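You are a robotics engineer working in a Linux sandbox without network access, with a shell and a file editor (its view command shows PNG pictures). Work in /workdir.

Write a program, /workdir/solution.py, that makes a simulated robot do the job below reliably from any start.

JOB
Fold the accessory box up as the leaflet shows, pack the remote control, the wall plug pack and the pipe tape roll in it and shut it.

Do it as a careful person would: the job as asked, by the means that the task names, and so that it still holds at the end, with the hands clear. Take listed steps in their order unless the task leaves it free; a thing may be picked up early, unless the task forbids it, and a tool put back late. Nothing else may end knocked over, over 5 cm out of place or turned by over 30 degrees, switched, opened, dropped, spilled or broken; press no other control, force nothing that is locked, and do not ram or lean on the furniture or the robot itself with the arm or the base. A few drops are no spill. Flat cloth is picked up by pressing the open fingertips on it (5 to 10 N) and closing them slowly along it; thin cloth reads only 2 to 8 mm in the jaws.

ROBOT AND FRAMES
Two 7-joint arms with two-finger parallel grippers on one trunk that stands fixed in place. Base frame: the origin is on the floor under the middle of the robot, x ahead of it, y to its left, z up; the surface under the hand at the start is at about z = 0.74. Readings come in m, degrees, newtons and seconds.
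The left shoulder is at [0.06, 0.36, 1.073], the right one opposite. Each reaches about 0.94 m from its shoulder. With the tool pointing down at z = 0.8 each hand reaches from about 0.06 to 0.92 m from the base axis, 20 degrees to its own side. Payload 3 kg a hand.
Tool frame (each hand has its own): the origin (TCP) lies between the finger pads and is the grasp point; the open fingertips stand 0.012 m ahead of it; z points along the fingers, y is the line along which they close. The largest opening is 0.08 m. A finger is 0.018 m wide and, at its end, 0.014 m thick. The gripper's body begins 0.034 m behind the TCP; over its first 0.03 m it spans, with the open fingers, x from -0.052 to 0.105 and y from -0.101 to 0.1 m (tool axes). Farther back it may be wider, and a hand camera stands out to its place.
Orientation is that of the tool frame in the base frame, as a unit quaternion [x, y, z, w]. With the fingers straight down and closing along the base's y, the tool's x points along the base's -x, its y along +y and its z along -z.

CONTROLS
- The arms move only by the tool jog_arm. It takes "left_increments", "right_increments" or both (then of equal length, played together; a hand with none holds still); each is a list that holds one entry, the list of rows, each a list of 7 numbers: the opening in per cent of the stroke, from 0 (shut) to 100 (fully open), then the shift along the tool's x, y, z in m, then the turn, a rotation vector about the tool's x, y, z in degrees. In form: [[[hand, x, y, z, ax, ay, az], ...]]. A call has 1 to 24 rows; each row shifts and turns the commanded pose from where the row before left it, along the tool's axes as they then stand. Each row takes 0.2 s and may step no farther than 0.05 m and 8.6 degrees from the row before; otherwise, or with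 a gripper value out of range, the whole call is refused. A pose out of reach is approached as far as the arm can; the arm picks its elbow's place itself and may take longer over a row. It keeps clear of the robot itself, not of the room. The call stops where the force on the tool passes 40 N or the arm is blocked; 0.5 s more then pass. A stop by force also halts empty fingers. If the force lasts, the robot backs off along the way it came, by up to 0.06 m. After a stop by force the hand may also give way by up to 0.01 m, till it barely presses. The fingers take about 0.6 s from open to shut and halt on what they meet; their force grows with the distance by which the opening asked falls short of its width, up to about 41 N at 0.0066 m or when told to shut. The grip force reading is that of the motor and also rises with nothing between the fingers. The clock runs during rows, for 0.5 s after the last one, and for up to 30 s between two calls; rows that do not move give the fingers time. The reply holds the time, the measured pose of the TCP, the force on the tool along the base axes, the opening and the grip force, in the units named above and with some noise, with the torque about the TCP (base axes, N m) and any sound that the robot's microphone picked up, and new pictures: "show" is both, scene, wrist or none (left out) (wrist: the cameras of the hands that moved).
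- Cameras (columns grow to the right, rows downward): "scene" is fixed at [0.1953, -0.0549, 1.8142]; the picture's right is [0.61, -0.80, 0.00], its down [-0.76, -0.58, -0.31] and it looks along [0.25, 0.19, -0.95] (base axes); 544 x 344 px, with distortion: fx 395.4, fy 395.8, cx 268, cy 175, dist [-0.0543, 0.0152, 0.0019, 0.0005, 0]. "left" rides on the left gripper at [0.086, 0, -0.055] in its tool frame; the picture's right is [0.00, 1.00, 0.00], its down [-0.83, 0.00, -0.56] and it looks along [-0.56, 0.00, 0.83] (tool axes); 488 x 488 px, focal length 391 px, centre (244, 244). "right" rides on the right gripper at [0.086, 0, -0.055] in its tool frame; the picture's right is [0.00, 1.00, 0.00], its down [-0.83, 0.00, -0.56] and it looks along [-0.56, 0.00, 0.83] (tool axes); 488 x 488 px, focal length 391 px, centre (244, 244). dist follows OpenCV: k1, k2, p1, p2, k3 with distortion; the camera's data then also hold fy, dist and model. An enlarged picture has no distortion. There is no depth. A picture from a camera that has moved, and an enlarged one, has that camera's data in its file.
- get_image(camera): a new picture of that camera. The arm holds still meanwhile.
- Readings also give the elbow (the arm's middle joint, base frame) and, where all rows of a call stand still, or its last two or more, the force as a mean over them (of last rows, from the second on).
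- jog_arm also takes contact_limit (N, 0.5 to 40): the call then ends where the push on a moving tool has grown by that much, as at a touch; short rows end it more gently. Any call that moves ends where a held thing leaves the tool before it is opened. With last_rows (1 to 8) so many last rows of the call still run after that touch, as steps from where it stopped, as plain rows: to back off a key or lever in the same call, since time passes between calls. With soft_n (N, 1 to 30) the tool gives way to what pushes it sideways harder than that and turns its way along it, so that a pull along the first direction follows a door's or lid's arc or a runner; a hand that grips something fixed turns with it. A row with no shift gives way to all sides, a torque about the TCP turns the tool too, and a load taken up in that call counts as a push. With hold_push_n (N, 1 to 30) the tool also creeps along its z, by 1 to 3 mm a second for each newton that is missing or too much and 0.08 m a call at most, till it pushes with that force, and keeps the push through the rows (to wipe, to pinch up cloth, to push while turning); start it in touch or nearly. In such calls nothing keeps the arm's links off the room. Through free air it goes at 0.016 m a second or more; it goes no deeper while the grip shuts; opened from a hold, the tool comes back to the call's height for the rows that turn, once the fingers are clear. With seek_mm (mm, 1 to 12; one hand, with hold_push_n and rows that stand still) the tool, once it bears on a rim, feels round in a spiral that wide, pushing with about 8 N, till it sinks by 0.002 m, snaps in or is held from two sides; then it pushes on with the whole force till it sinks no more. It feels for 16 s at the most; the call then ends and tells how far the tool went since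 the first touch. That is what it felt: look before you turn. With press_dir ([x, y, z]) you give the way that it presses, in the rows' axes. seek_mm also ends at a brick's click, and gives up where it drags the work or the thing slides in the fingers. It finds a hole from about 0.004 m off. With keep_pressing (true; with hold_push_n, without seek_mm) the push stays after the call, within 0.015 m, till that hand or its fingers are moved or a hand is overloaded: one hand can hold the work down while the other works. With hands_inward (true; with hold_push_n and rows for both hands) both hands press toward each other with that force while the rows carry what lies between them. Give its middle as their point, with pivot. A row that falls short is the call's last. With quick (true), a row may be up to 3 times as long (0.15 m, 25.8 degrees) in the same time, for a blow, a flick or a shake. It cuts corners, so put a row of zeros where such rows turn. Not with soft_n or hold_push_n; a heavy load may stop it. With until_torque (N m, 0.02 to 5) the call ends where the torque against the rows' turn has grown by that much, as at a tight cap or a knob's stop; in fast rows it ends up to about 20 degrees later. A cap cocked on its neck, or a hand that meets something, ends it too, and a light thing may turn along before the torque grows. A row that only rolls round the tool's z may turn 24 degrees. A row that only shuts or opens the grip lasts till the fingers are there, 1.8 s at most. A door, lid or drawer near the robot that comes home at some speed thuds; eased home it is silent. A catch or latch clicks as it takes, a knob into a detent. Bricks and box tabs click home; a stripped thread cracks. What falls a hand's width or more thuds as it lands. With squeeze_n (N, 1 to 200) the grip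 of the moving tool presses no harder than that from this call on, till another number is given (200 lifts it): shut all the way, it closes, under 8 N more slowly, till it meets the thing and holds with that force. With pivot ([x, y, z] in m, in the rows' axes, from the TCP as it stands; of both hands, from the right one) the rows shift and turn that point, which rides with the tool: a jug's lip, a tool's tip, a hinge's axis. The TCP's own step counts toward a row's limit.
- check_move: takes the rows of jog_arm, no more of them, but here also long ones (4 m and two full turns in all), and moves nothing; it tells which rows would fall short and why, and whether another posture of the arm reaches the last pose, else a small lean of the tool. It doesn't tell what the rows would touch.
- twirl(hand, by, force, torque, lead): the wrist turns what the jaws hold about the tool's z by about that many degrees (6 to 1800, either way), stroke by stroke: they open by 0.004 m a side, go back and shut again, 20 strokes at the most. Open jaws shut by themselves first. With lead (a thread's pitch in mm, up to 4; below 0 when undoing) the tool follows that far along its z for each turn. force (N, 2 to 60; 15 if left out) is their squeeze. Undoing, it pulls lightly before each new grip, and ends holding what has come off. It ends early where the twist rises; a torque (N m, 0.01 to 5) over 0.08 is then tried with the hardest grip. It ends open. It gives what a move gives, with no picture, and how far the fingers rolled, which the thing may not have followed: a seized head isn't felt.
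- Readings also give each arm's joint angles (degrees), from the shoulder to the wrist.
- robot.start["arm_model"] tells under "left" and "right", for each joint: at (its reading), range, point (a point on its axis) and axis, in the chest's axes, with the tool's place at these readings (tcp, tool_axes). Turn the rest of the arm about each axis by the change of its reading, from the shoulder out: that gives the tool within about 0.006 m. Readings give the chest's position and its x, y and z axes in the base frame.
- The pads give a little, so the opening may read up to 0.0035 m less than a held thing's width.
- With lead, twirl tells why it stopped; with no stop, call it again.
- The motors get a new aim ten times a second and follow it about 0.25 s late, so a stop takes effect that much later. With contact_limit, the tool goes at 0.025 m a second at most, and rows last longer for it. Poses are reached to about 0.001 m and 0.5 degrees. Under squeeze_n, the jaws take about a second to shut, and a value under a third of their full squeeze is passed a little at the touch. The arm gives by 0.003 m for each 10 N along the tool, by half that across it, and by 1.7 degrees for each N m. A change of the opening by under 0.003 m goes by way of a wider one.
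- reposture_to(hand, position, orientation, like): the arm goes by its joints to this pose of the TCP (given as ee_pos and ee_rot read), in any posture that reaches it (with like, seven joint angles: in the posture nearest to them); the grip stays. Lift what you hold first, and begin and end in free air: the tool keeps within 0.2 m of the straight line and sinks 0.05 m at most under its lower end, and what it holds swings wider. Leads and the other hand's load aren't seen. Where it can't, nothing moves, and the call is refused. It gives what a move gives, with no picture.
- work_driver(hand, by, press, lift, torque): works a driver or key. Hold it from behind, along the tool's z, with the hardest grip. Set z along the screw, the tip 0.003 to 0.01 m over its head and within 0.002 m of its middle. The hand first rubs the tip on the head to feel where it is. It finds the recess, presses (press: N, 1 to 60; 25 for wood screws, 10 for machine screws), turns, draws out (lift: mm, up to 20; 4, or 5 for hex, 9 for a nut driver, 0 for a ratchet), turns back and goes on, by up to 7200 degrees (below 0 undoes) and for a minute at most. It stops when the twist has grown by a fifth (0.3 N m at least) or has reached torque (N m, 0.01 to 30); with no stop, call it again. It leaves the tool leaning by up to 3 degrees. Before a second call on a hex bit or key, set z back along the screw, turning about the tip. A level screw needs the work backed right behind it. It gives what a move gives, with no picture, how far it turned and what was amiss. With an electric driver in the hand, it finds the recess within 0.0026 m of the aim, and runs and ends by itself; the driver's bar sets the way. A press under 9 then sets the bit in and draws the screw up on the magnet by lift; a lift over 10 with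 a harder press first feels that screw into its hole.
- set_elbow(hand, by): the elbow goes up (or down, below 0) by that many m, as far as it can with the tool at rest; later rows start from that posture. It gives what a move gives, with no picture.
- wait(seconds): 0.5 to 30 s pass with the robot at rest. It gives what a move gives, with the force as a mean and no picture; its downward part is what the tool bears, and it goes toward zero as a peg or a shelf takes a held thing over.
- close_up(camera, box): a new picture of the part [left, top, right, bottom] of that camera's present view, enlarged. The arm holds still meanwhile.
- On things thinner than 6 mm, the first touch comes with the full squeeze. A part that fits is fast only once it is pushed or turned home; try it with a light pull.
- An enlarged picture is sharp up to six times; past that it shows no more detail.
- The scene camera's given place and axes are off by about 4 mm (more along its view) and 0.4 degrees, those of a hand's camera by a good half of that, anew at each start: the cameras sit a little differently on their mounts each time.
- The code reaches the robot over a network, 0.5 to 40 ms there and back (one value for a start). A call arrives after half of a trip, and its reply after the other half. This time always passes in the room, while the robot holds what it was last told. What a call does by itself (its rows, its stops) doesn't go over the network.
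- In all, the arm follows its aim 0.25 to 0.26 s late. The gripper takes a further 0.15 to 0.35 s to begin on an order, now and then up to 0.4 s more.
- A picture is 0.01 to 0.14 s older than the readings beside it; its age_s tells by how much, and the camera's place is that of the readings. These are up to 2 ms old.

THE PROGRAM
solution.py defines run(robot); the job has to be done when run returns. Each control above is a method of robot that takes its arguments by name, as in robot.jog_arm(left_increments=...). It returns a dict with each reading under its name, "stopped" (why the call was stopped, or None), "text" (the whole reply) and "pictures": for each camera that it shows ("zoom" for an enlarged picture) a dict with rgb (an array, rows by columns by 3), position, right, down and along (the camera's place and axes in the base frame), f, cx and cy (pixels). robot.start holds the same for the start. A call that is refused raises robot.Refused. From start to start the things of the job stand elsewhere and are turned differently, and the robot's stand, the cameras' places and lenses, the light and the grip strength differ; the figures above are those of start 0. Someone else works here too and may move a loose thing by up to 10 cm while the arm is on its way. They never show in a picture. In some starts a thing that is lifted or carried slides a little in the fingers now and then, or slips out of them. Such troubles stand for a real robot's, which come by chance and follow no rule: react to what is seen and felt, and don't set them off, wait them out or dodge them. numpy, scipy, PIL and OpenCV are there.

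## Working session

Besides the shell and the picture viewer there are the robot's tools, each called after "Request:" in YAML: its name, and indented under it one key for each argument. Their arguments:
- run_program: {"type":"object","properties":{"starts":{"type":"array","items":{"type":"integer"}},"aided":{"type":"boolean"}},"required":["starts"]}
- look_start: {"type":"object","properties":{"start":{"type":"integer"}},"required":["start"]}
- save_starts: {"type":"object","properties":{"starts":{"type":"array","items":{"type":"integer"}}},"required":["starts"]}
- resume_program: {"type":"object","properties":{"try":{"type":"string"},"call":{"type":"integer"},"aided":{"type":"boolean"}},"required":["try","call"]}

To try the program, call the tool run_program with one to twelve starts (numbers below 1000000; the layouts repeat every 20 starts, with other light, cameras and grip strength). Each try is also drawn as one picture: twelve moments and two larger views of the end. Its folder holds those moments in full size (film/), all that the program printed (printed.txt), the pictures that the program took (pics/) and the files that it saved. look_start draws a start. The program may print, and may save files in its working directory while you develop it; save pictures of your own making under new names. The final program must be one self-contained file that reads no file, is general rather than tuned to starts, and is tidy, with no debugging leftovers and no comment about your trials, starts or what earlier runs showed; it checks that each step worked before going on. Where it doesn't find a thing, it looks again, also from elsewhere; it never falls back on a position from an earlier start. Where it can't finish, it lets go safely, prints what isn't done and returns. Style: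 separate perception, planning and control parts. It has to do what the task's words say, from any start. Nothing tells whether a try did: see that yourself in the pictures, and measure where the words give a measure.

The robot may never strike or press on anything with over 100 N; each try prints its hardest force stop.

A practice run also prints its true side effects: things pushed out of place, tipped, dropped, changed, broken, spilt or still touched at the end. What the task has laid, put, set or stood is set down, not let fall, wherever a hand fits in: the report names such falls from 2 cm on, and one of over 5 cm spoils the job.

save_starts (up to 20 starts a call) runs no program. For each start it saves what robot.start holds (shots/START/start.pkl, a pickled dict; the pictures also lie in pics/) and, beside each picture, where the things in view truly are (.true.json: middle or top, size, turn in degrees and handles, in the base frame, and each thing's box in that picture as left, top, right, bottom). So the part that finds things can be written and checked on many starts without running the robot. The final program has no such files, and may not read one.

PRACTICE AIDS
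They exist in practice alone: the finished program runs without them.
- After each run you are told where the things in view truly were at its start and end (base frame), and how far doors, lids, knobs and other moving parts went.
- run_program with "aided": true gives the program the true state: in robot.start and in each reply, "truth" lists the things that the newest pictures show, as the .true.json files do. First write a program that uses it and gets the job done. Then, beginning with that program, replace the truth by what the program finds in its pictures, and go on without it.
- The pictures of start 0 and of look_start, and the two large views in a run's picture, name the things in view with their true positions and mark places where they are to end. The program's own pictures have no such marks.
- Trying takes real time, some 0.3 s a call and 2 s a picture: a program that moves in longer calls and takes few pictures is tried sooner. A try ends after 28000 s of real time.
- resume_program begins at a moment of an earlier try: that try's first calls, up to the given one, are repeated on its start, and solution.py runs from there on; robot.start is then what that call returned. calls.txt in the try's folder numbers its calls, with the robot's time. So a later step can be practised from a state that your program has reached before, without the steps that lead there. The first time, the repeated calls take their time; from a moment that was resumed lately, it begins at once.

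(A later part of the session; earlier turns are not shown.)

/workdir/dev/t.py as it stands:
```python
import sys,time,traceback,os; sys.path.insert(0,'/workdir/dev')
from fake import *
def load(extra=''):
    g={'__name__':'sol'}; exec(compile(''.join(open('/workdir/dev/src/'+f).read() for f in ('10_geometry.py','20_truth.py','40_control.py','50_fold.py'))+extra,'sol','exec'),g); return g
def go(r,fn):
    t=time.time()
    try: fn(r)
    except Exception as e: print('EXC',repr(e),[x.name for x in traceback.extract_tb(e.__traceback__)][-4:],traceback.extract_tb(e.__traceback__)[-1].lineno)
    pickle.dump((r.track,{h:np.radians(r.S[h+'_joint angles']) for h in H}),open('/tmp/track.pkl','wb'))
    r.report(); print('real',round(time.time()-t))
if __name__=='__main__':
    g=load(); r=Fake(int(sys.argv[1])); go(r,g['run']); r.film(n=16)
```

```bash
cd /workdir/dev; cat src/50_fold.py
```

```text
# ======================================================================================================
# The job
# ======================================================================================================

LID_CREASE = vec(66.9, 0, 63.3)
LID, TUCK, WING_CREASE = 120.5, 56.5, 92.5
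LID_UP, LID_WIDE = 85.0, 35.0
TUCK_AT = 45.0


def heading(slope):
    """The unit vector that rises from the u axis by the slope."""
    return vec(cos(slope), 0, sin(slope))


def tipped_back(point, pitch):
    """Where a point of the box is when the box is tipped back about the back wall's crease."""
    pivot = vec(HALF_DEPTH, 0, MID_CARD)
    return pivot + turn('y', pitch) @ (point - pivot)


def upright_posture(spin):
    return [20, 15, 10, 135, -5, 30, 40 - spin]


class Job:
    def __init__(self, robot):
        self.arms = Arms(robot)
        self.eyes = Eyes(self.arms)
        self.box = None
        self.hold_at = {LEFT: HOLD_AT, RIGHT: -HOLD_AT}

    def tag(self, name):
        if type(self.arms.robot).__name__ == 'Fake':
            self.arms.robot.tag = name

    def log(self, tag, *sides):
        self.eyes.log(tag, self.box, *sides)

    def standby(self, side, spin=0.0, opening=None):
        return Frame((0.47, 0, self.eyes.table), 0).pose((0, side * 340, 260), attitude(side, spin), opening)

    def bear(self, side, wanted, within=2.5, speed=10.0, until_click=False):
        """Shifts a hand that is in touch till the force on it is the wanted one."""
        for _ in range(6):
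            missing = np.asarray(wanted, float) - self.arms.force(side, self.box)
            if np.linalg.norm(missing) < within or until_click and self.arms.clicked:
                return True
            self.arms.shift(side, self.box, np.clip(-0.9 * YIELD * missing, -8, 8), speed)
        return False

    def pin(self, side, wanted):
        """Sets fingertips that hover 3 mm over the card down on it and loads them."""
        self.arms.shift(side, self.box, (0, 0, -4.5), CREEP)
        if not self.bear(side, wanted):
            raise Failed(f'the {HAND[side]} hand finds no hold on the card')

    # -- front wall ------------------------------------------------------------------------------------

    def lift_front_wall(self, side):
        arms, other, v = self.arms, -side, side * 30.0
        box = self.box
        lifting = attitude(side, away=2)
        pinning = attitude(other, spin=-90, out=40, swing=45)
        self.tag('lift')
        arms.reposture(other, box.pose((40, other * 150, 200), pinning), [15, 20, 10, 120, 40, 60, 90])
        arms.move({side: box.pose((-138, v, 60), lifting, 0), other: box.pose((48, v, 60), pinning, 0)})
        arms.move({side: box.pose((-138, v, 5), lifting), other: box.pose((48, v, 12), pinning)}, STEADY)
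        arms.settle(side, box, (-136, v, 2.0), 10)
        arms.settle(side, box, (-130.5, v, 1.0), CREEP)
        self.log('at edge', side, other)
        self.pin(other, (7, 0, 25))
        self.log('pinned', side, other)
        for _ in range(8):
            push = -arms.force(side, box)[0]
            if push > 16:
                break
            arms.shift(side, box, (np.clip((17 - push) * YIELD, 0.3, 2 if push < 3 else 4), 0, 0), 2 if push < 3 else 5)
        self.log('loaded', side, other)
        self.box = box = box.shifted(u=arms.tip(side, box)[0] + HALF_DEPTH + WALL + 9)

        def edge(angle):
            return vec(-WALL * cos(angle) - sin(angle), 0, WALL * sin(angle) - cos(angle))
        reached = 0
        for angle in (8, 14, 20, 28, 37, 46, 54):
            inward = vec(cos(reached), 0, -sin(reached))
            push = -arms.force(side, box) @ inward
            arms.shift(side, box, edge(angle) - edge(reached) + inward * np.clip((17 - push) * 0.4, -2, 2), 10)
            reached = angle
            self.log(f'arc {angle}', side, other)
            if -arms.force(side, box)[0] < 1.5:
                raise Failed('the front wall slipped off the finger')
        arms.move({side: [box.pose((-138, v, 50), lifting), box.pose((-138, v, 10), lifting)]}, 50)
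        self.log('backed', side, other)

        def pushing(angle):
            if angle <= 75:
                return box.pose((-HALF_DEPTH - WALL * cos(angle) - 10.5, v, WALL * sin(angle) - 14), lifting)
            axes = attitude(side, out=np.interp(angle, (75, 110), (0, 14)), away=np.interp(angle, (75, 120), (0, -8)))
            return box.pose((-HALF_DEPTH - 48 * cos(angle) - 10.5, v + side * np.interp(angle, (95, 120), (0, 12)),
                             MID_CARD + 48 * sin(angle) + np.interp(angle, (75, 110), (0, 4))), axes)
        arms.move({side: [pushing(a) for a in steps(20, 120, 5)]}, 35)
        arms.rest(3.5)
        self.log('pushed', side, other)
        arms.move({side: [pushing(100), box.pose((-112, v, 50), lifting)]}, 50)
        arms.shift(other, box, arms.force(other, box) * YIELD + (0, 0, 3), 15)
        arms.move({side: box.pose((-120, side * 60, 130), lifting), other: box.pose((60, other * 120, 160), pinning)})
        self.log('front up')

    def holding(self, side, v, lean=0.0, crease=(-HALF_DEPTH, MID_CARD), reach=28.0, opening=None):
        """The pose of a hand that has the front wall in its jaws, the wall leaning away from the robot."""
        tip = (crease[0] + reach * sin(lean), v, crease[1] + reach * cos(lean))
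        out = np.interp(abs(v), (HOLD_INSIDE_WING, HOLD_AT), (2, 7))
        return self.box.pose(tip, attitude(side, spin=90, out=out, away=lean), opening)

    def grip_front_wall(self, side, v, angle):
        arms, box = self.arms, self.box
        self.tag('grip')
        slant = -HALF_DEPTH - 45 * cos(angle)
        gap = 3 + 34 * abs(cos(angle))
        axes = attitude(side, spin=90, out=7)
        arms.move({side: box.pose((slant, v, 110), axes, gap + 30)})
        arms.move({side: box.pose((slant, v, 29.5), axes)}, STEADY)
        arms.jaws(side, gap + 3, rows=2)
        arms.move({side: [box.pose((slant + (-HALF_DEPTH - slant) * k, v, 29.5), axes, gap * (1 - k))
                          for k in (0.25, 0.5, 0.75, 1, 1, 1)]})
        self.log('gripped', side)

    # -- back wall -------------------------------------------------------------------------------------

    def fold_back_wall(self, side, v, final=152.0):
        arms, box, other = self.arms, self.box, -side
        pinning = attitude(other, spin=180, away=20, out=12)
        self.tag('back pin')
        arms.reposture(other, box.pose((150, other * 160, 200), pinning), upright_posture(180))
        arms.move({other: [box.pose((114, other * 80, 60), pinning, 0)]})
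        arms.move({other: [box.pose((114, other * 80, 11.5), pinning)]}, STEADY)
        self.pin(other, (0, 0, 16))
        self.log('pinned', side, other)

        def swung(angle, short=0.0, drawn=0.0):
            radius = 2 * HALF_DEPTH - short
            return self.holding(side, v, np.interp(angle, (90, 120, 130), (0, 30, 35)),
                                crease=(HALF_DEPTH - drawn - radius * cos(angle), MID_CARD + radius * sin(angle)))
        self.tag('back swing')
        arms.move({side: [swung(a) for a in steps(0, 50, 5)]}, 60)
        self.log('50', side, other)
        arms.move({side: [swung(a, np.interp(a, (70, 100), (0, 5))) for a in steps(50, 100, 5)]}, 60)
        self.log('100', side, other)
        arms.shift(other, box, arms.force(other, box) * YIELD + (0, 0, 3), 15)
        self.log('unpinned', side, other)
        arms.move({other: [box.pose((150, other * 80, 40), pinning), box.pose((200, other * 200, 120), pinning),
                           box.pose((200, other * 330, 200), pinning)]})
        self.tag('back over')
        arms.move({side: [swung(a, np.interp(a, (112, 128), (5, 1))) for a in steps(100, 128, 4)]}, 50)
        self.log('128', side)
        reached = 128
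        for a in (136, 144, final):
            arms.move({side: [swung(x, 0) for x in steps(reached, a, 4)]}, 30)
            reached = a
            self.log(f'over {a}', side)
            if np.linalg.norm(arms.force(side, box)) > 22:
                break
        arms.rest(6)
        self.log('over', side)
        self.tag('back return')
        arms.move({side: [swung(a, 0, np.interp(a, (100, 135), (25, 0))) for a in steps(reached, 0, 6)]}, STEADY)
        self.box = box.shifted(u=-25)
        self.log('returned', side)

    def drag(self, side, v, goal):
        """Slides the box over the table by its front wall."""
        self.tag('drag')
        self.box = goal
        self.arms.move({side: self.holding(side, v)}, STEADY, turn_rate=20)
        self.log('dragged', side)

    def overfold_front_wall(self, side, v, lean=24.0):
        arms = self.arms
        self.tag('front over')
        arms.move({side: [self.holding(side, v, a) for a in steps(0, lean, 4)]})
        arms.rest(3)
        self.log('over', side)
        arms.move({side: [self.holding(side, v, a) for a in steps(lean, 0, 8)]})
        self.log('back', side)

    def swap_holder(self, side):
        """The given hand takes the front wall over from the other one."""
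        self.tag('swap')
        self.take_front_wall(side)
        self.log('both', side, -side)
        self.leave_front_wall(-side)
        self.log('swapped', side)

    # -- ears ------------------------------------------------------------------------------------------

    def peg(self, side, place, axes):
        """The pose of an open hand that has the tip of its inner finger at the place."""
        return self.box.pose(np.asarray(place, float) + side * 47 * axes[:, 1], axes, FULL_OPENING)

    def fold_front_ear(self, side, final=163.0):
        arms, axes = self.arms, attitude(side)
        self.tag('front ear')

        def pushing(angle, height=36.0):
            off = 9 * abs(cos(angle)) + 7 * abs(sin(angle)) + MID_CARD
            return self.peg(side, (-HALF_DEPTH + 40 * sin(angle) - off * cos(angle),
                                   side * (EAR_CREASE + 40 * cos(angle) + off * sin(angle)), height), axes)
        arms.reposture(side, pushing(-12, 150), FRONT_EAR_POSTURE)
        arms.move({side: [pushing(-12, 110), pushing(-12)]})
        arms.move({side: [pushing(a) for a in steps(-12, final, 10)]}, 50)
        arms.rest(3.5)
        self.log('front ear', side, -side)
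        arms.move({side: [pushing(a) for a in steps(final, 70, 20)] + [pushing(70, 100)]}, STEADY)
        self.log('left it')

    def tipped(self, side, pitch, press=0.0):
        """The pose in which the holding hand has tipped the box back about the back wall's crease."""
        return self.holding(side, self.hold_at[side], pitch, crease=(HALF_DEPTH - 2 * HALF_DEPTH * cos(pitch),
                                                                 MID_CARD + 2 * HALF_DEPTH * sin(pitch) - press))

    def fold_back_ear(self, side, final=160.0, pitch=8.0):
        arms, other = self.arms, -side
        self.tag('back ear')
        lean = 90 - self.eyes.angle('back wall') + pitch

        def pushing(angle, out=0.0):
            def blend(*values):
                return np.interp(angle, (-20, 10, 45, 75, 105, 135), values)
            axes = attitude(side, spin=blend(97, 78, 50, 22, 0, -3), out=blend(31, 28, 24, 19, 5, 0),
                            away=blend(0, -5, -11, -10, -10, -5))
            radius, off, height = blend(42, 40, 41, 44, 44, 41), blend(14, 15, 15, 13, 12, 11), blend(35, 32, 31, 32, 32, 35)
            ahead = radius * sin(angle) - off * cos(angle)
            place = vec(HALF_DEPTH + height * sin(lean) - ahead * cos(lean),
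                        side * (EAR_CREASE + radius * cos(angle) + off * sin(angle)),
                        height * cos(lean) + ahead * sin(lean))
            return self.peg(side, place + (0, side * out, out / 2), axes)
        arms.reposture(side, pushing(-20, 90), BACK_EAR_POSTURE)
        arms.move({side: pushing(-20), other: self.tipped(other, pitch)})
        arms.move({side: [pushing(a) for a in steps(-20, 80, 8)]}, 50)
        self.log('back ear 80', side, -side)
        arms.move({side: [pushing(a) for a in steps(80, final, 8)]}, 50)
        arms.rest(3.5)
        self.log('back ear', side, -side)
        arms.move({side: [pushing(110), self.peg(side, (12, side * 128, 50), attitude(side, away=-5)),
                          self.peg(side, (0, side * 180, 120), attitude(side))]}, STEADY)
        arms.move({other: [self.tipped(other, a) for a in steps(pitch, 0, 8)]}, STEADY)
        self.log('left it')

    def fold_ears(self, side):
        self.fold_front_ear(side)
        self.fold_back_ear(side)

    # -- side walls ------------------------------------------------------------------------------------

    def lifting(self, side, angle):
        """The pose of a shut hand that bears the side flap's edge without sliding along it."""
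        def blend(*values):
            return np.interp(angle, (45, 60, 72, 85), values)
        tip = (blend(-47, -40, -20, 0), side * (HALF_WIDTH + FLAP_REACH * cos(angle) + blend(2, -2, 9, 22.5)),
               MID_CARD + FLAP_REACH * sin(angle) - blend(13.5, 23, 33, 34))
        return self.box.pose(tip, attitude(side, spin=blend(90, 90, 48, 0), out=blend(28, 28, 22, 15)), 0)

    def raise_side_wall(self, side, straighten):
        arms, box, other = self.arms, self.box, -side
        self.tag('raise side')
        axes = attitude(side, spin=90, out=28)
        beside = box.pose((-47, side * 256, 30), axes, 0)
        arms.reposture(side, box.pose((-47, side * 270, 130), axes), RAISING_POSTURE)
        arms.move({side: beside, other: [self.tipped(other, a) for a in steps(0, 40, 8)]}, STEADY * 2)
        arms.move({side: self.lifting(side, 17.5)}, STEADY)
        self.log('under', side, other)
        arms.move({other: [self.tipped(other, a) for a in steps(40, 0, 8)]}, 60)
        arms.move({other: self.tipped(other, 0, 5)}, 10)
        self.log('down', side, other)
        arms.move({side: [self.lifting(side, a) for a in steps(17.5, 60, 6)]}, 60)
        self.log('60', side, other)
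        if straighten:
            self.tag('nudge')

            def behind(angle, v=126.0):
                return box.pose((HALF_DEPTH + 138 * cos(angle) + 28, side * v, 138 * sin(angle)), axes)
            arms.move({side: [self.lifting(side, 45), self.lifting(side, 30), box.pose((-47, side * 265, 70), axes),
                              box.pose((0, side * 255, 150), axes), behind(60, 190), behind(60)]})
            arms.move({side: [behind(a) for a in steps(60, 97, 8)]}, STEADY)
            self.log('nudged', side)
            arms.move({side: [behind(70), behind(70, 190)]}, STEADY)
            arms.move({side: [box.pose((0, side * 255, 150), axes), box.pose((-47, side * 265, 70), axes), beside, self.lifting(side, 17.5)]})
            self.log('back', side)
            arms.move({side: [self.lifting(side, a) for a in steps(17.5, 60, 6)]}, 60)
            self.tag('raise side')
        arms.move({side: [self.lifting(side, a) for a in steps(60, 85, 3)]}, 60)
< truncated lines 293-309 >
...(side, at, gap, lean) for at, gap, lean in (((59, 45), 50, 12), ((66, 35), 42, 8), ((76, 28), 31, 4))]}, 20)
        self.log('down', side, other)
        arms.insist({side: [self.straddling(side, (84, 27), 22, 0)] * 2}, 20)
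        self.log('nearly', side, other)
        self.press_tabs_home(side)
        arms.jaws(side, 26)
        self.log('opened', side, other)
        arms.move({side: [self.box.pose((0, side * 100.3, 90), attitude(side)), self.box.pose((0, side * 170, 140), attitude(side))]})
        arms.move({other: self.holding(other, other * HOLD_AT)}, 20)
        self.log('rolled', other)

    def press_tabs_home(self, side):
        """The jaws bring the tabs over their slots, then the palm presses the wall's top down till they click."""
        arms, box = self.arms, self.box
        for _ in range(3):
            astride = box.pose((0, side * 100.3, 26), attitude(side))
            arms.insist({side: [astride._replace(opening=gap) for gap in (12, 3, 3, 3, 3)]}, 20)
            self.log(f'squeezed {arms.clicked}', side)
            arms.jaws(side, 8)
            arms.shift(side, box, (0, 0, -9), 6)
            for push in (22, 28, 32):
                if arms.clicked:
                    break
                self.bear(side, (0, 0, push), within=4, speed=6, until_click=True)
                if not arms.clicked:
                    aim = arms.aim[side]
                    arms.insist({side: [aim._replace(position=aim.position + box.axes[:, 0] * along / 1000)
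                                        for along in (-2.5, 2.5, 0)]}, 6)
                self.log(f'pressed {push} {arms.clicked}', side)
            arms.shift(side, box, arms.force(side, box) * YIELD + (0, 0, 1), 20)
            if arms.clicked:
                return
        raise Failed(f'the tabs of the {HAND[side]} wall did not click')

    # -- lid -------------------------------------------------------------------------------------------

    def on_tuck(self, side, lid=LID_UP, tuck=LID_UP, opening=None, reach=24.0):
        """The pose of a hand that has the tuck flap in its jaws; lid and tuck are their slopes."""
        tip = LID_CREASE + LID * heading(lid) + reach * heading(tuck) + (0, side * TUCK_AT, 0)
        return self.box.pose(tip, attitude(side, spin=90, out=15, away=90 - tuck), opening)

    def grip_tuck(self, side, lid=LID_UP - 7):
        arms = self.arms
        self.tag('grip tuck')
        above = self.on_tuck(side, lid, lid, FULL_OPENING, reach=85)
        arms.reposture(side, above._replace(position=above.position + self.box.axes[:, 1] * side * 0.1), HOLDING_POSTURE)
        arms.move({side: [above, self.on_tuck(side, lid, lid)]})
        arms.jaws(side, 0, rows=6)
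        self.log('on tuck', side, -side)

    def leave_tuck(self, side, lid=LID_UP, tuck=LID_UP):
        arms = self.arms
        arms.jaws(side, 40)
        above = self.on_tuck(side, lid, tuck, reach=85)
        arms.move({side: [above, above._replace(position=above.position + self.box.axes[:, 1] * side * 0.15)]})

    def leave_front_wall(self, side):
        arms, axes = self.arms, attitude(side, spin=90, out=5)
        arms.jaws(side, 36)
        v = self.hold_at[side]
        arms.move({side: [self.box.pose((-HALF_DEPTH, v, 73), axes), self.box.pose((-100, v, 85), axes),
                          self.box.pose((-100, side * 170, 130), axes)]})

    def take_front_wall(self, side):
        arms, box, axes = self.arms, self.box, attitude(side, spin=90, out=5)
        v = self.hold_at[side]
        arms.reposture(side, box.pose((-95, side * 170, 150), axes), HOLDING_POSTURE)
        arms.move({side: [box.pose((-95, v, 110), axes, 36), box.pose((-HALF_DEPTH, v, 85), axes), self.holding(side, v)]})
        arms.jaws(side, 0, rows=5)

    def fold_wing(self, side, final=180.0):
        """Presses a wing flat on the lid, touching it low so that the lid itself hardly bends."""
        arms, other = self.arms, -side
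        self.tag('wing')

        def blend(angle, *values):
            return np.interp(angle, (-20, 10, 45, 75, 105, 135, 165, 180), values)

        def pitch(angle):
            return blend(angle, 0, 0, 0, 5, 10, 12, 12, 12)

        def pushing(angle, out=0.0):
            axes = attitude(side, spin=blend(angle, 97, 70, 45, 24, 2, -4, -6, -6),
                            out=blend(angle, 33, 28, 24, 20, 11, 2, 0, 0),
                            away=blend(angle, 2, 0, -2, -6, -9, -8, -8, -6))
            slope = LID_UP - pitch(angle) + blend(angle, 0, 3, 3, 0, -3, -9, -15, -21)
            radius, off = 42, blend(angle, 24, 22, 17, 17, 16, 15, 12, 12)
            place = (tipped_back(LID_CREASE, pitch(angle)) + 57 * heading(slope)
                     + (radius * sin(angle) - off * cos(angle)) * heading(slope + 90)
                     + (0, side * (WING_CREASE + radius * cos(angle) + off * sin(angle) + out), 0))
            return self.peg(side, place, axes)

        def sweep(angles, speed):
            arms.move({side: [pushing(a) for a in angles], other: [self.tipped(other, pitch(a)) for a in angles]}, speed)
        arms.reposture(side, pushing(-20, 90), BACK_EAR_POSTURE)
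        arms.move({side: pushing(-20)._replace(opening=FULL_OPENING)})
        for a, b in ((-20, 30), (30, 60), (60, 90), (90, 130), (130, 160), (160, final)):
            sweep(steps(a, b, 8), 50)
            self.log(f'wing {b}', side, other)
        arms.rest(1)
        sweep(steps(final, 75, 15), STEADY)
        arms.move({side: self.peg(side, (0, side * 190, 160), attitude(side)), other: self.tipped(other, 0)})
        self.hold_at[side] = side * HOLD_INSIDE_WING
        self.log('left it', other)

    def open_lid_wide(self, side, final=-8.0):
        """Bends the lid back by its tuck flap, which folds the flap too, while the other hand holds the box."""
        arms = self.arms
        self.tag('lid back')

        def slope(lid):
            return np.interp(lid, (final, LID_UP - 7), (final + 100, LID_UP - 7))
        for a, b in ((LID_UP - 7, 55), (55, 25), (25, final)):
            arms.move({side: [self.on_tuck(side, x, slope(x)) for x in steps(a, b, 6)]}, 60)
            self.log(f'lid {b}', side, -side)
        arms.rest(3.5)
        arms.move({side: [self.on_tuck(side, x, slope(final)) for x in steps(final, LID_WIDE, 8)]}, STEADY)
        self.log('eased', side, -side)
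        self.leave_tuck(side, LID_WIDE, slope(final))
        self.log('left it', -side)

    # -- packing ---------------------------------------------------------------------------------------

    def pack(self, side, name):
        arms, box = self.arms, self.box
        kind = ITEMS[name]
        self.tag('pack ' + name)
        spot = self.eyes.item(name)
        low = kind.spin - 105
        spin = low + (side * (90 - spot.yaw) - low) % 180
        axes = attitude(side, spin)
        level = Frame(spot.origin, 0)
        arms.reposture(side, level.pose((0, 0, 120), axes), upright_posture(spin))
        arms.move({side: level.pose((0, 0, 70), axes, FULL_OPENING)}, show='both')
        level = Frame(self.eyes.item(name).origin, 0)
        arms.move({side: level.pose((0, 0, 45), axes)})
        arms.move({side: level.pose((0, 0, kind.height - kind.bite), axes)}, STEADY)
        arms.jaws(side, 0, rows=5)
        self.log('picked', side)
        arms.move({side: level.pose((0, 0, 45), axes)}, STEADY)
        u, v, w = kind.place
        over = attitude(side, kind.spin, away=kind.lean)
        arms.move({side: [box.pose((-30, side * 200, 100), over), box.pose((u - 15, v * 0.8, 100), over)]}, FAST * 0.7)
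        arms.move({side: [box.pose((u, v * 0.8, 80), over), box.pose((u, v * 0.8, 48), over), box.pose((u, v, 42), over),
                          box.pose((u, v, w), over)]}, 50)
        self.log('down', side)
        arms.jaws(side, kind.width + 5)
        arms.move({side: [box.pose((u, v, 45), over), box.pose((u - 5, v * 0.8, 90), over), box.pose((-30, side * 200, 130), over)]}, STEADY * 1.5)
        self.log('packed', side)

    def shake_down(self, side, pitch=40.0):
        """Tips the box so that the remote control slides to the back wall."""
        self.tag('shake')
        self.take_front_wall(side)
        self.arms.move({side: [self.tipped(side, a) for a in steps(0, pitch, 8)]}, 60)
        self.log('tipped', side)
        self.arms.move({side: [self.tipped(side, a) for a in steps(pitch, 0, 8)]}, 60)
        self.leave_front_wall(side)
        self.log('level', side)

    # -- shutting --------------------------------------------------------------------------------------

    def behind_lid(self, side, edge, v=0.0, opening=FULL_OPENING, lean=0.0, out=0.0):
        """The pose of a hand, its jaws along u, that has the lower edge of its far pad at the given place."""
        axes = attitude(side, spin=90, out=out, away=lean)
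        return self.box.pose(edge + (0, v, 0) - opening / 2 * heading(-lean), axes, opening)

    def bring_lid_forward(self, side):
        """Pushes the wide open lid over by its tuck flap, so that it comes to rest upright."""
        arms, box, other = self.arms, self.box, -side
        self.tag('forward')

        def pushing(slope, up=0.0, opening=50.0):
            bend = np.interp(slope, (40, 65, 88, 145), (56, 61, 66, 66))
            crease = LID_CREASE - (np.interp(slope, (40, 65), (0, 5.4)), 0, 0)
            edge = crease + LID * heading(slope) + 24 * heading(slope + bend) + 3 * heading(slope + bend - 90)
            edge[0] -= np.interp(slope + bend, (175, 190), (0, 14))
            return self.behind_lid(side, edge + (0, 0, up), side * 35, opening, out=15)
        self.take_front_wall(other)
        start = self.behind_lid(side, vec(192, 0, 157), side * 35, 60, out=15)
        above = start._replace(position=start.position + (0, 0, 0.06))
        arms.reposture(side, above._replace(position=above.position + box.axes[:, 1] * side * 0.1), HOLDING_POSTURE)
        arms.move({side: [above, start]})
        for a, b in ((33, 50), (50, 65), (65, 80)):
            arms.move({side: [pushing(x) for x in steps(a, b, 5)]}, 50)
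            self.log(f'lid {b}', side)
        self.leave_front_wall(other)
        self.log('free', side)
        arms.move({other: self.standby(other, 90)})
        for a, b in ((80, 105), (105, 125), (125, 142)):
            arms.move({side: [pushing(x) for x in steps(a, b, 5)]}, 50)
            self.log(f'lid {b}', side)
        arms.rest(3)
        arms.move({side: [pushing(x, 0, 70) for x in steps(142, 108, 8)] + [pushing(108, 50, 70)]}, STEADY)
        self.log('left it')

    def claw(self, side, gape, lean=40.0, up=0.0):
        """The pose of an open hand with one finger on the lid, which gapes by that angle, and one behind the box."""
        slope = 180 - gape
        behind = np.interp(gape, (0, 24, 34, 45), (2, 2, 1.5, 11))
        reach = min(80.0, (FULL_OPENING * cos(lean) - behind) / cos(min(gape, 60)))
        near = SHUT_CREASE + reach * heading(slope) + (MID_CARD + 14 * max(0.0, sin(gape - lean))) * heading(slope - 90)
        return self.box.pose(near + FULL_OPENING / 2 * heading(-lean) + (0, side * CLAW_AT, up),
                             attitude(side, spin=90, out=CLAW_OUT, away=lean), FULL_OPENING)

    def at_tuck(self, side, gape, bend, off=0.0):
        """The pose of a shut hand whose fingertips bear on the outside of the tuck flap."""
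        slope = 180 - gape + bend
        axes = attitude(side, out=PUSH_OUT, away=PUSH_AWAY)
        touch = SHUT_CREASE + (6, 0, 0) + LID * heading(180 - gape) + 34 * heading(slope) + (MID_CARD + off) * heading(slope - 90)
        return self.box.pose(touch + (0, side * PUSH_AT, 0) + 9 * axes[:, 0] - side * 14 * axes[:, 1], axes, 0)

    def shut_lid(self, side):
        arms, box, other = self.arms, self.box, -side
        self.tag('claw')
        waiting = box.pose((-85, other * 180, 120), attitude(other, out=PUSH_OUT, away=PUSH_AWAY), 0)
        arms.reposture(other, waiting, FRONT_EAR_POSTURE)
        arms.move({side: [self.claw(side, 85, 30, 90), self.claw(side, 85, 40, 0)]})
        for a, b in ((85, 60), (60, 45), (45, 34)):
            arms.move({side: [self.claw(side, x) for x in steps(a, b, 5)]}, 50)
            self.log(f'gape {b}', side)
        self.tag('tuck')
        arms.move({other: [self.at_tuck(other, 32, 50, 30), self.at_tuck(other, 32, 50, 8)]}, STEADY)
        for a, b in ((50, 75), (75, 95), (95, 114)):
            arms.move({other: [self.at_tuck(other, 32, x) for x in steps(a, b, 5)]}, 30)
            self.log(f'bend {b}', side, other)
        for x, bend in ((28, 112), (25, 110), (22, 106)):
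            arms.move({side: self.claw(side, x + 2), other: self.at_tuck(other, x, bend)}, 15)
            self.log(f'enter {x}', side, other)
        arms.shift(other, box, (-25, 0, 10), 40)
        self.log('left tuck', side, other)
        arms.move({other: waiting})
        self.tag('shut')
        for a, b in ((24, 14), (14, 7), (7, 0), (0, -3)):
            arms.move({side: [self.claw(side, x, np.interp(x, (0, 24), (22, 40))) for x in steps(a, b, 3)]}, 20)
            self.log(f'gape {b}', side)
        arms.rest(4)
        arms.move({side: [self.claw(side, 0, 22, 60)]}, STEADY)
        self.log('shut', side)


SHUT_CREASE = vec(61.5, 0, 63.5)
CLAW_AT, CLAW_OUT = 35.0, 10.0
PUSH_AT, PUSH_OUT, PUSH_AWAY = 15.0, 15.0, -13.0
Item = namedtuple('Item', 'side width length height bite spin lean place')
ITEMS = {'remote control': Item(LEFT, 44, 135, 18, 9, 90, -8, (0, 0, 29)),
         'wall plug pack': Item(RIGHT, 70, 45, 22, 11, 0, 0, (-20, -28, 24)),
         'pipe tape roll': Item(RIGHT, 50, 50, 25, 10, 0, 0, (-20, 39, 28))}
FLAP_REACH = 132.5
HOLD_AT, HOLD_INSIDE_WING = 70.0, 48.0
RAISING_POSTURE = (-22, -8, 30, 160, 58, 38, -133)
HOLDING_POSTURE = (5, -10, 25, 160, 23, 28, -80)
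FRONT_EAR_POSTURE = (22, -13, 8, 162, 4, 30, 26)
BACK_EAR_POSTURE = (-31, 33, 39, 126, 24, 27, -115)
EAR_CREASE = 100.3


def run(robot):
    job = Job(robot)
    job.box = job.eyes.box()
    side = LEFT if job.box.yaw > 0 else RIGHT
    job.lift_front_wall(side)
    job.arms.reposture(-side, job.standby(-side), upright_posture(0))
    job.arms.reposture(side, job.box.pose((-80, side * 100, 150), attitude(side, spin=90)), HOLDING_POSTURE)
    job.arms.jaws(side, 50, rows=1, show='both')
    job.box = job.eyes.box()
    job.grip_front_wall(side, side * HOLD_AT, job.eyes.angle('front wall'))
    job.fold_back_wall(side, side * HOLD_AT)
    job.drag(side, side * HOLD_AT, Frame((0.46, 0, job.eyes.table), 0))
    side = -side
    job.swap_holder(side)
    job.fold_ears(-side)
    job.arms.jaws(-side, 80, rows=1, show='both')
    job.swap_holder(-side)
    job.fold_ears(side)
    job.arms.jaws(side, 80, rows=1, show='both')
    job.raise_side_wall(side, True)
    job.roll_inner_wall(side)
    job.arms.jaws(side, 36, rows=1, show='both')
    job.swap_holder(side)
    job.raise_side_wall(-side, False)
    job.roll_inner_wall(-side)
    job.arms.jaws(-side, 36, rows=1, show='both')
```

```bash
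cd /workdir/dev; cat src/40_control.py; cat src/20_truth.py; cat src_039/10_geometry.py
```

```text
# ======================================================================================================
# Control
# ======================================================================================================

ROW_TIME = 0.2
ROWS_PER_CALL = 24
YIELD = 0.45            # mm that a hand gives for each newton
FAST, STEADY, SLOW, CREEP = 220.0, 80.0, 25.0, 4.5


class Stopped(Failed):
    """A move ended before its last pose."""


class Slipped(Stopped):
    """A move ended because the jaws lost what they had."""


def solve_joints(model, chest, pose, seed):
    """Joint angles near the seed at which an arm has its tool at the pose; all in degrees."""
    points, axes = np.array(model['point']) + chest, np.array(model['axis'])
    low, high = (np.array(model['range']) + (3, -3)).T
    joints = np.array(seed, float)
    for _ in range(100):
        rotation, offset, lines = np.eye(3), np.zeros(3), []
        for point, axis, angle in zip(points, axes, joints - model['at']):
            lines.append((rotation @ point + offset, rotation @ axis))
            step = Rotation.from_rotvec(axis * angle, degrees=True).as_matrix()
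            rotation, offset = rotation @ step, offset + rotation @ (point - step @ point)
        tcp = rotation @ (model['tcp'] + chest) + offset
        askew = Rotation.from_matrix(pose.axes @ (rotation @ np.transpose(model['tool_axes'])).T).as_rotvec()
        error = np.r_[pose.position - tcp, 0.3 * askew]
        if np.linalg.norm(error) < 3e-4:
            break
        jacobian = np.array([np.r_[np.cross(axis, tcp - point), 0.3 * axis] for point, axis in lines]).T
        change = np.degrees(jacobian.T @ np.linalg.solve(jacobian @ jacobian.T + 1e-4 * np.eye(6), error))
        joints = np.clip(joints + change * min(1.0, 17.0 / np.abs(change).max()), low, high)
    return joints


class Arms:
    """Moves both hands through absolute poses and keeps the newest readings."""

    def __init__(self, robot):
        self.robot = robot
        self.reply = robot.start
        self.models = robot.start['arm_model']
        self.aim = {}
        self.clicked = False
        for side in HAND:
            self.aim[side] = self.measured(side)

    def measured(self, side):
        name = HAND[side]
        return Pose(np.array(self.reply[name + '_ee_pos']),
                    Rotation.from_quat(self.reply[name + '_ee_rot']).as_matrix(), self.width(side))

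    def width(self, side):
        return 1000 * self.reply[HAND[side] + '_gripper_width']

    def force(self, side, frame):
        """The force on the tool along the frame's axes."""
        return np.array(self.reply[HAND[side] + '_ft_force']) @ frame.axes

    def tip(self, side, frame):
        pose = self.measured(side)
        return frame.to_local(pose.position + TIP_AHEAD * pose.axes[:, 2])

    def aimed_tip(self, side, frame):
        pose = self.aim[side]
        return frame.to_local(pose.position + TIP_AHEAD * pose.axes[:, 2])

    def move(self, paths, speed=FAST, turn_rate=42.0, **options):
        """Plays the paths (a pose or a list of poses for each side) together; speed is in mm/s."""
        paths = {side: [path] if isinstance(path, Pose) else list(path) for side, path in paths.items()}
        track = self._interpolate(paths, speed * ROW_TIME / 1000, turn_rate * ROW_TIME)
        for first in range(0, len(track), ROWS_PER_CALL):
            rows = {side: [] for side in paths}
            for poses in track[first:first + ROWS_PER_CALL]:
                for side, pose in poses.items():
                    rows[side].append(self._row(self.aim[side], pose))
                    self.aim[side] = pose
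            self._take(self.robot.jog_arm(**{HAND[side] + '_increments': [rows[side]] for side in rows}, **options))
            self._check([side for side in paths if np.any(np.abs(np.array(rows[side])[:, 1:]) > 1e-9)])

    def insist(self, paths, *args, **options):
        """A move of jaws that work on springy card, which may come and go between them."""
        for _ in range(3):
            try:
                return self.move(paths, *args, **options)
            except Slipped:
                paths = {side: path if isinstance(path, Pose) else path[-1] for side, path in paths.items()}
        return self.move(paths, *args, **options)

    def shift(self, side, frame, by, speed=SLOW, **options):
        aim = self.aim[side]
        self.insist({side: aim._replace(position=aim.position + frame.axes @ np.asarray(by, float) / 1000)},
                    speed, **options)

    def jaws(self, side, opening, rows=3, **options):
        self.insist({side: [self.aim[side]._replace(opening=opening)] * rows}, **options)

    def settle(self, side, frame, tip, speed=SLOW):
        """Takes out what a free hand's fingertips are off the given place."""
        self.shift(side, frame, np.asarray(tip, float) - self.tip(side, frame), speed)

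    def reposture(self, side, pose, seed):
        like = solve_joints(self.models[HAND[side]], np.array(self.reply['chest position']), pose, seed)
        self._take(self.robot.reposture_to(hand=HAND[side], position=pose.position.tolist(), like=like.tolist(),
                                           orientation=Rotation.from_matrix(pose.axes).as_quat().tolist()))
        self.aim[side] = pose._replace(opening=self.aim[side].opening)
        self._check([side])

    def rest(self, seconds=0.5):
        self._take(self.robot.wait(seconds=seconds))

    def _take(self, reply):
        self.reply = reply
        self.clicked = self.clicked or 'click' in reply['text']
        if 'heard' in reply['text']: print('   HEARD', reply['text'].split('heard')[1][:60].split('\n')[0])

    def _check(self, sides):
        """Raises Stopped where the call was stopped or a hand is farther off than its load explains."""
        if self.reply['stopped']:
            for side in HAND:
                self.aim[side] = self.measured(side)._replace(opening=self.aim[side].opening)
            raise (Slipped if 'left the tool' in self.reply['stopped'] else Stopped)(self.reply['stopped'])
        for side in sides:
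            now, aim = self.measured(side), self.aim[side]
            load = np.linalg.norm(self.reply[HAND[side] + '_ft_force'])
            off = 1000 * np.linalg.norm(now.position - aim.position)
            askew = np.degrees(Rotation.from_matrix(now.axes.T @ aim.axes).magnitude())
            if off > 4.0 + 0.7 * load or askew > 4.0:
                self.aim[side] = now._replace(opening=aim.opening)
                raise Stopped(f'the {HAND[side]} hand fell short by {off:.0f} mm and {askew:.0f} degrees')

    def _interpolate(self, paths, stride, swing):
        last = {side: self.aim[side] for side in paths}
        track = []
        for index in range(max(map(len, paths.values()))):
            goals = {side: path[min(index, len(path) - 1)] for side, path in paths.items()}
            turns = {side: Rotation.from_matrix(last[side].axes.T @ goal.axes).as_rotvec()
                     for side, goal in goals.items()}
            length = max(max(np.linalg.norm(goal.position - last[side].position) / stride,
                             np.degrees(np.linalg.norm(turns[side])) / swing) for side, goal in goals.items())
            count = max(1, int(np.ceil(length - 1e-6)))
            for share in np.arange(1, count + 1) / count:
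                track.append({side: Pose(last[side].position + share * (goal.position - last[side].position),
                                         last[side].axes @ Rotation.from_rotvec(share * turns[side]).as_matrix(),
                                         last[side].opening if goal.opening is None else goal.opening)
                              for side, goal in goals.items()})
            last = track[-1]
        return track

    @staticmethod
    def _row(before, after):
        shift = before.axes.T @ (after.position - before.position)
        swing = Rotation.from_matrix(before.axes.T @ after.axes).as_rotvec(degrees=True)
        return [float(np.clip(100 * after.opening / FULL_OPENING, 0, 100)), *shift.tolist(), *swing.tolist()]


JOINTS = True
QUIET = ()


class Eyes:
    """DEV stub: answers from the aided truth."""

    def __init__(self, arms):
        self.arms = arms
        self.known = {}
        self.table = 0.74

    def things(self):
        t = self.arms.reply.get('truth') or []
        if isinstance(t, dict):
            t = t.get('things', t)
        now = {x['name'].replace('accessory box ', ''): x for x in t}
        self.known.update(now)
        return now

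    def box(self):
        T = self.things()
        b = self.known['accessory box']
        yaw = b['yaw'] + 90
        for name, extra in (('left outer wall', 0), ('right outer wall', 180), ('back wall', 90), ('front wall', -90)):
            if name in T:
                yaw = np.degrees(np.arctan2(T[name]['axis'][1], T[name]['axis'][0])) + extra
                break
        return Frame([*b['centre'][:2], self.table], wrap(yaw))

    def item(self, name):
        self.things()
        t = self.known[name]
        return Frame([*t['centre'][:2], self.table], t['yaw'] if 'roll' not in name else 90)

    def angle(self, name):
        self.things()
        return self.known[name]['now']

    def log(self, tag, frame, *sides):
        T = self.things()
        short = lambda k: ''.join(w[0] for w in k.split())
        b = T.get('accessory box')
        text = f"{self.arms.reply['time']:6.1f} {tag}"
        if b:
            text += ' box ' + str(np.round(frame.to_local(b['centre'])).astype(int).tolist()) + f" y{wrap(self.box().yaw - frame.yaw):.1f}" + (f" t{b['tilt']}" if b['tilt'] else '')
        text += ' ' + ' '.join(f"{short(k)}={v['now']:.0f}" for k, v in sorted(T.items()) if 'now' in v and abs(v['now']) > 1.5 and short(k) not in QUIET)
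        for k in ('remote control', 'wall plug pack', 'pipe tape roll'):
            if k in T and np.abs(frame.to_local(T[k]['centre'])).max() < 150:
                text += f" {short(k)}{np.round(frame.to_local(T[k]['centre'])).astype(int).tolist()}y{T[k]['yaw']:.0f}"
        for s in sides:
            text += f" | {HAND[s][0]} {np.round(self.arms.tip(s, frame), 1).tolist()} F{np.round(self.arms.force(s, frame)).astype(int).tolist()} o{self.arms.width(s):.1f}"
            if JOINTS: text += ' q' + ','.join(f'{x:.0f}' for x in self.arms.reply[HAND[s] + '_joint angles'])
        print(text)


"""Folds a roll-end mailer box from its blank, packs three accessories in it and shuts it.

Plans are written in the box frame, in millimetres and degrees: the origin lies on the table under the
middle of the box's base, u runs toward the lid, v to the left and w up.
"""
from collections import namedtuple

import cv2
import numpy as np
from scipy.optimize import least_squares
from scipy.spatial.transform import Rotation

# ======================================================================================================
# Geometry
# ======================================================================================================

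LEFT, RIGHT = 1, -1
HAND = {LEFT: 'left', RIGHT: 'right'}
TIP_AHEAD = 0.012

HALF_DEPTH = 61.5
HALF_WIDTH = 103.3
WALL = 62.0
MID_CARD = 1.5
SPRING_BACK = 31.0

Pose = namedtuple('Pose', 'position axes opening')


class Failed(Exception):
    """A step could not be done."""


def vec(*values):
    return np.array(values, float)


def turn(axis, degrees):
    return Rotation.from_euler(axis, degrees, degrees=True).as_matrix()


def sin(degrees):
    return np.sin(np.radians(degrees))


def cos(degrees):
    return np.cos(np.radians(degrees))


def wrap(degrees, period=360.0):
    return (degrees + period / 2) % period - period / 2


def steps(first, last, step):
    """Evenly spaced values after first, up to and including last."""
    count = max(1, int(np.ceil(abs(last - first) / step)))
    return np.linspace(first, last, count + 1)[1:]


def attitude(side, spin=0.0, out=0.0, away=0.0, swing=0.0):
    """Tool axes of a hand that points down with its camera toward the robot, then is turned.

    spin rolls the camera toward the hand's own side, out leans the wrist to that side, away leans it away
    from the robot, and swing turns the leaning hand about the vertical in the same sense as spin.
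    """
    return (turn('z', -side * swing) @ turn('y', away) @ turn('x', -side * out) @ turn('z', -side * spin)
            @ np.diag([-1.0, 1.0, -1.0]))


class Frame:
    """A level frame on the table."""

    def __init__(self, origin, yaw):
        self.origin = np.array(origin, float)
        self.yaw = float(yaw)
        self.axes = turn('z', yaw)

    def to_world(self, points):
        return self.origin + np.asarray(points, float) @ self.axes.T / 1000

    def to_local(self, points):
        return (np.asarray(points, float) - self.origin) @ self.axes * 1000

    def shifted(self, u=0.0, v=0.0, w=0.0, yaw=0.0):
        return Frame(self.to_world((u, v, w)), self.yaw + yaw)

    def pose(self, tip, axes, opening=None):
        """The tool pose that has the middle between the fingertips at tip; opening is in mm."""
        axes = self.axes @ axes
        return Pose(self.to_world(tip) - TIP_AHEAD * axes[:, 2], axes, opening)
```

```bash
cd /workdir/dev; sed -n 288,312p src/50_fold.py; cat x.py; cat /tmp/p.py /tmp/s2.py
```

```text
            arms.move({side: [box.pose((0, side * 255, 150), axes), box.pose((-47, side * 265, 70), axes), beside, self.lifting(side, 17.5)]})
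            self.log('back', side)
            arms.move({side: [self.lifting(side, a) for a in steps(17.5, 60, 6)]}, 60)
            self.tag('raise side')
        arms.move({side: [self.lifting(side, a) for a in steps(60, 85, 3)]}, 60)
        self.log('raised', side, other)

    def straddling(self, side, inner, opening, lean):
        """The pose of a hand whose inner finger has the lower edge of its pad at inner, given as (|v|, w)."""
        axes = attitude(side, out=lean)
        return self.box.pose(vec(0, side * inner[0], inner[1]) + side * opening / 2 * axes[:, 1], axes, opening)

    def roll_inner_wall(self, side):
        arms, other = self.arms, -side
        self.tag('roll')
        arms.clicked = False
        arms.move({side: [self.straddling(side, (137, 104), gap, 15) for gap in (14, 28, 42, 56)]})
        arms.move({side: [self.straddling(side, at, 56, 15) for at in ((120, 105), (100, 104), (82, 96), (68, 83))]}, 60)
        self.log('over', side, other)
        arms.move({side: [self.straddling(side, at, 56, 15) for at in ((60, 68), (56, 56))]}, 40)
        self.log('level', side, other)
        arms.insist({side: [self.straddling(side, at, gap, lean) for at, gap, lean in (((59, 45), 50, 12), ((66, 35), 42, 8), ((76, 28), 31, 4))]}, 20)
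        self.log('down', side, other)
        arms.insist({side: [self.straddling(side, (84, 27), 22, 0)] * 2}, 20)
        self.log('nearly', side, other)


def run(robot):
    global QUIET, JOINTS
    job = Job(robot); arms = job.arms
    box = job.box = Frame((0.46, 0, 0.74), 0)
    job.hold_at = {LEFT: 48, RIGHT: -48}; JOINTS = False
    QUIET = ('lbe', 'lfe', 'low', 'rbe', 'rfe', 'row', 'liw', 'riw', 'lwt', 'rwt')
    def look(side):
        arms.jaws(side, arms.aim[side].opening, rows=1, show='both'); job.log('look')
    job.box = job.eyes.box()
    job.pack(LEFT, 'remote control')
    look(LEFT)
    job.shake_down(LEFT)
    arms.move({LEFT: job.standby(LEFT, 90)}, show='scene')
    job.log('shaken')
    job.pack(RIGHT, 'wall plug pack')
    job.pack(RIGHT, 'pipe tape roll')
    look(RIGHT)
    job.bring_lid_forward(RIGHT)
    look(RIGHT)
    job.box = job.eyes.box()
    job.shut_lid(RIGHT)
    print(arms.clicked)
    arms.move({LEFT: job.standby(LEFT), RIGHT: job.standby(RIGHT)}, show='both')
    arms.rest(10)
    job.log('end')
import sys; sys.path.insert(0,'/workdir/dev')
from t import *
g=load('''
QUIET=('lbe','lfe','liw','low','lwt','rbe','rfe','riw','row','rwt')
def part(robot):
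    job=Job(robot); job.box=job.eyes.box(); arms=job.arms
    job.hold_at={LEFT:48,RIGHT:-48}
    arms.reposture(RIGHT, job.standby(RIGHT), upright_posture(0))
    job.pack(LEFT,'remote control')
    job.shake_down(LEFT)
    arms.move({LEFT:job.standby(LEFT)})
    job.pack(RIGHT,'wall plug pack')
    job.pack(RIGHT,'pipe tape roll')
    job.bring_lid_forward(RIGHT); job.box=job.eyes.box(); job.shut_lid(RIGHT)
''')
r=Fake(1,mu=float(sys.argv[3]),pose=(.46,0,0),edge=.33,folds={**TRAY,'front wall':(88,70),'lid':-47,'tuck flap':56,'left lid wing':95,'right lid wing':95}); go(r,g['part']); r.film(t0=float(sys.argv[1]),t1=float(sys.argv[2]),n=12,eye=(-.15,.6,.12))
import sys; sys.path.insert(0,'/workdir/dev')
from t import *
g=load('''
JOINTS=True
QUIET=('lbe','lfe','liw','low','lwt','rbe','rfe','riw','row','rwt')
def part(robot):
    job=Job(robot); job.box=job.eyes.box().shifted(*ERR); arms=job.arms
    arms.reposture(LEFT, job.standby(LEFT), upright_posture(0))
    arms.reposture(RIGHT, job.box.pose((60,-100,230),attitude(RIGHT,spin=90,out=15)), HOLDING_POSTURE)
    job.shut_lid(RIGHT)
''')
g['ERR']=(0,0,0,0)
for a in sys.argv[4:]: exec(a,g)
r=Fake(1,mu=float(sys.argv[3]),pose=(.46,0,0),edge=.33,items=True,folds={**TRAY,'front wall':(88,70),'lid':24,'tuck flap':58,'left lid wing':93,'right lid wing':93})
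for k,(u,v,w,y) in {'remote control':(37,0,12,0),'wall plug pack':(-20,-28,14,90),'pipe tape roll':(-20,39,15.5,0)}.items():
    r.d.joint(k).qpos=[.46+u/1e3,v/1e3,.74+w/1e3,np.cos(np.radians(y/2)),0,0,np.sin(np.radians(y/2))]
go(r,g['part']); r.film(t0=float(sys.argv[1]),t1=float(sys.argv[2]),n=12,eye=(-.02,.6,.08))
```

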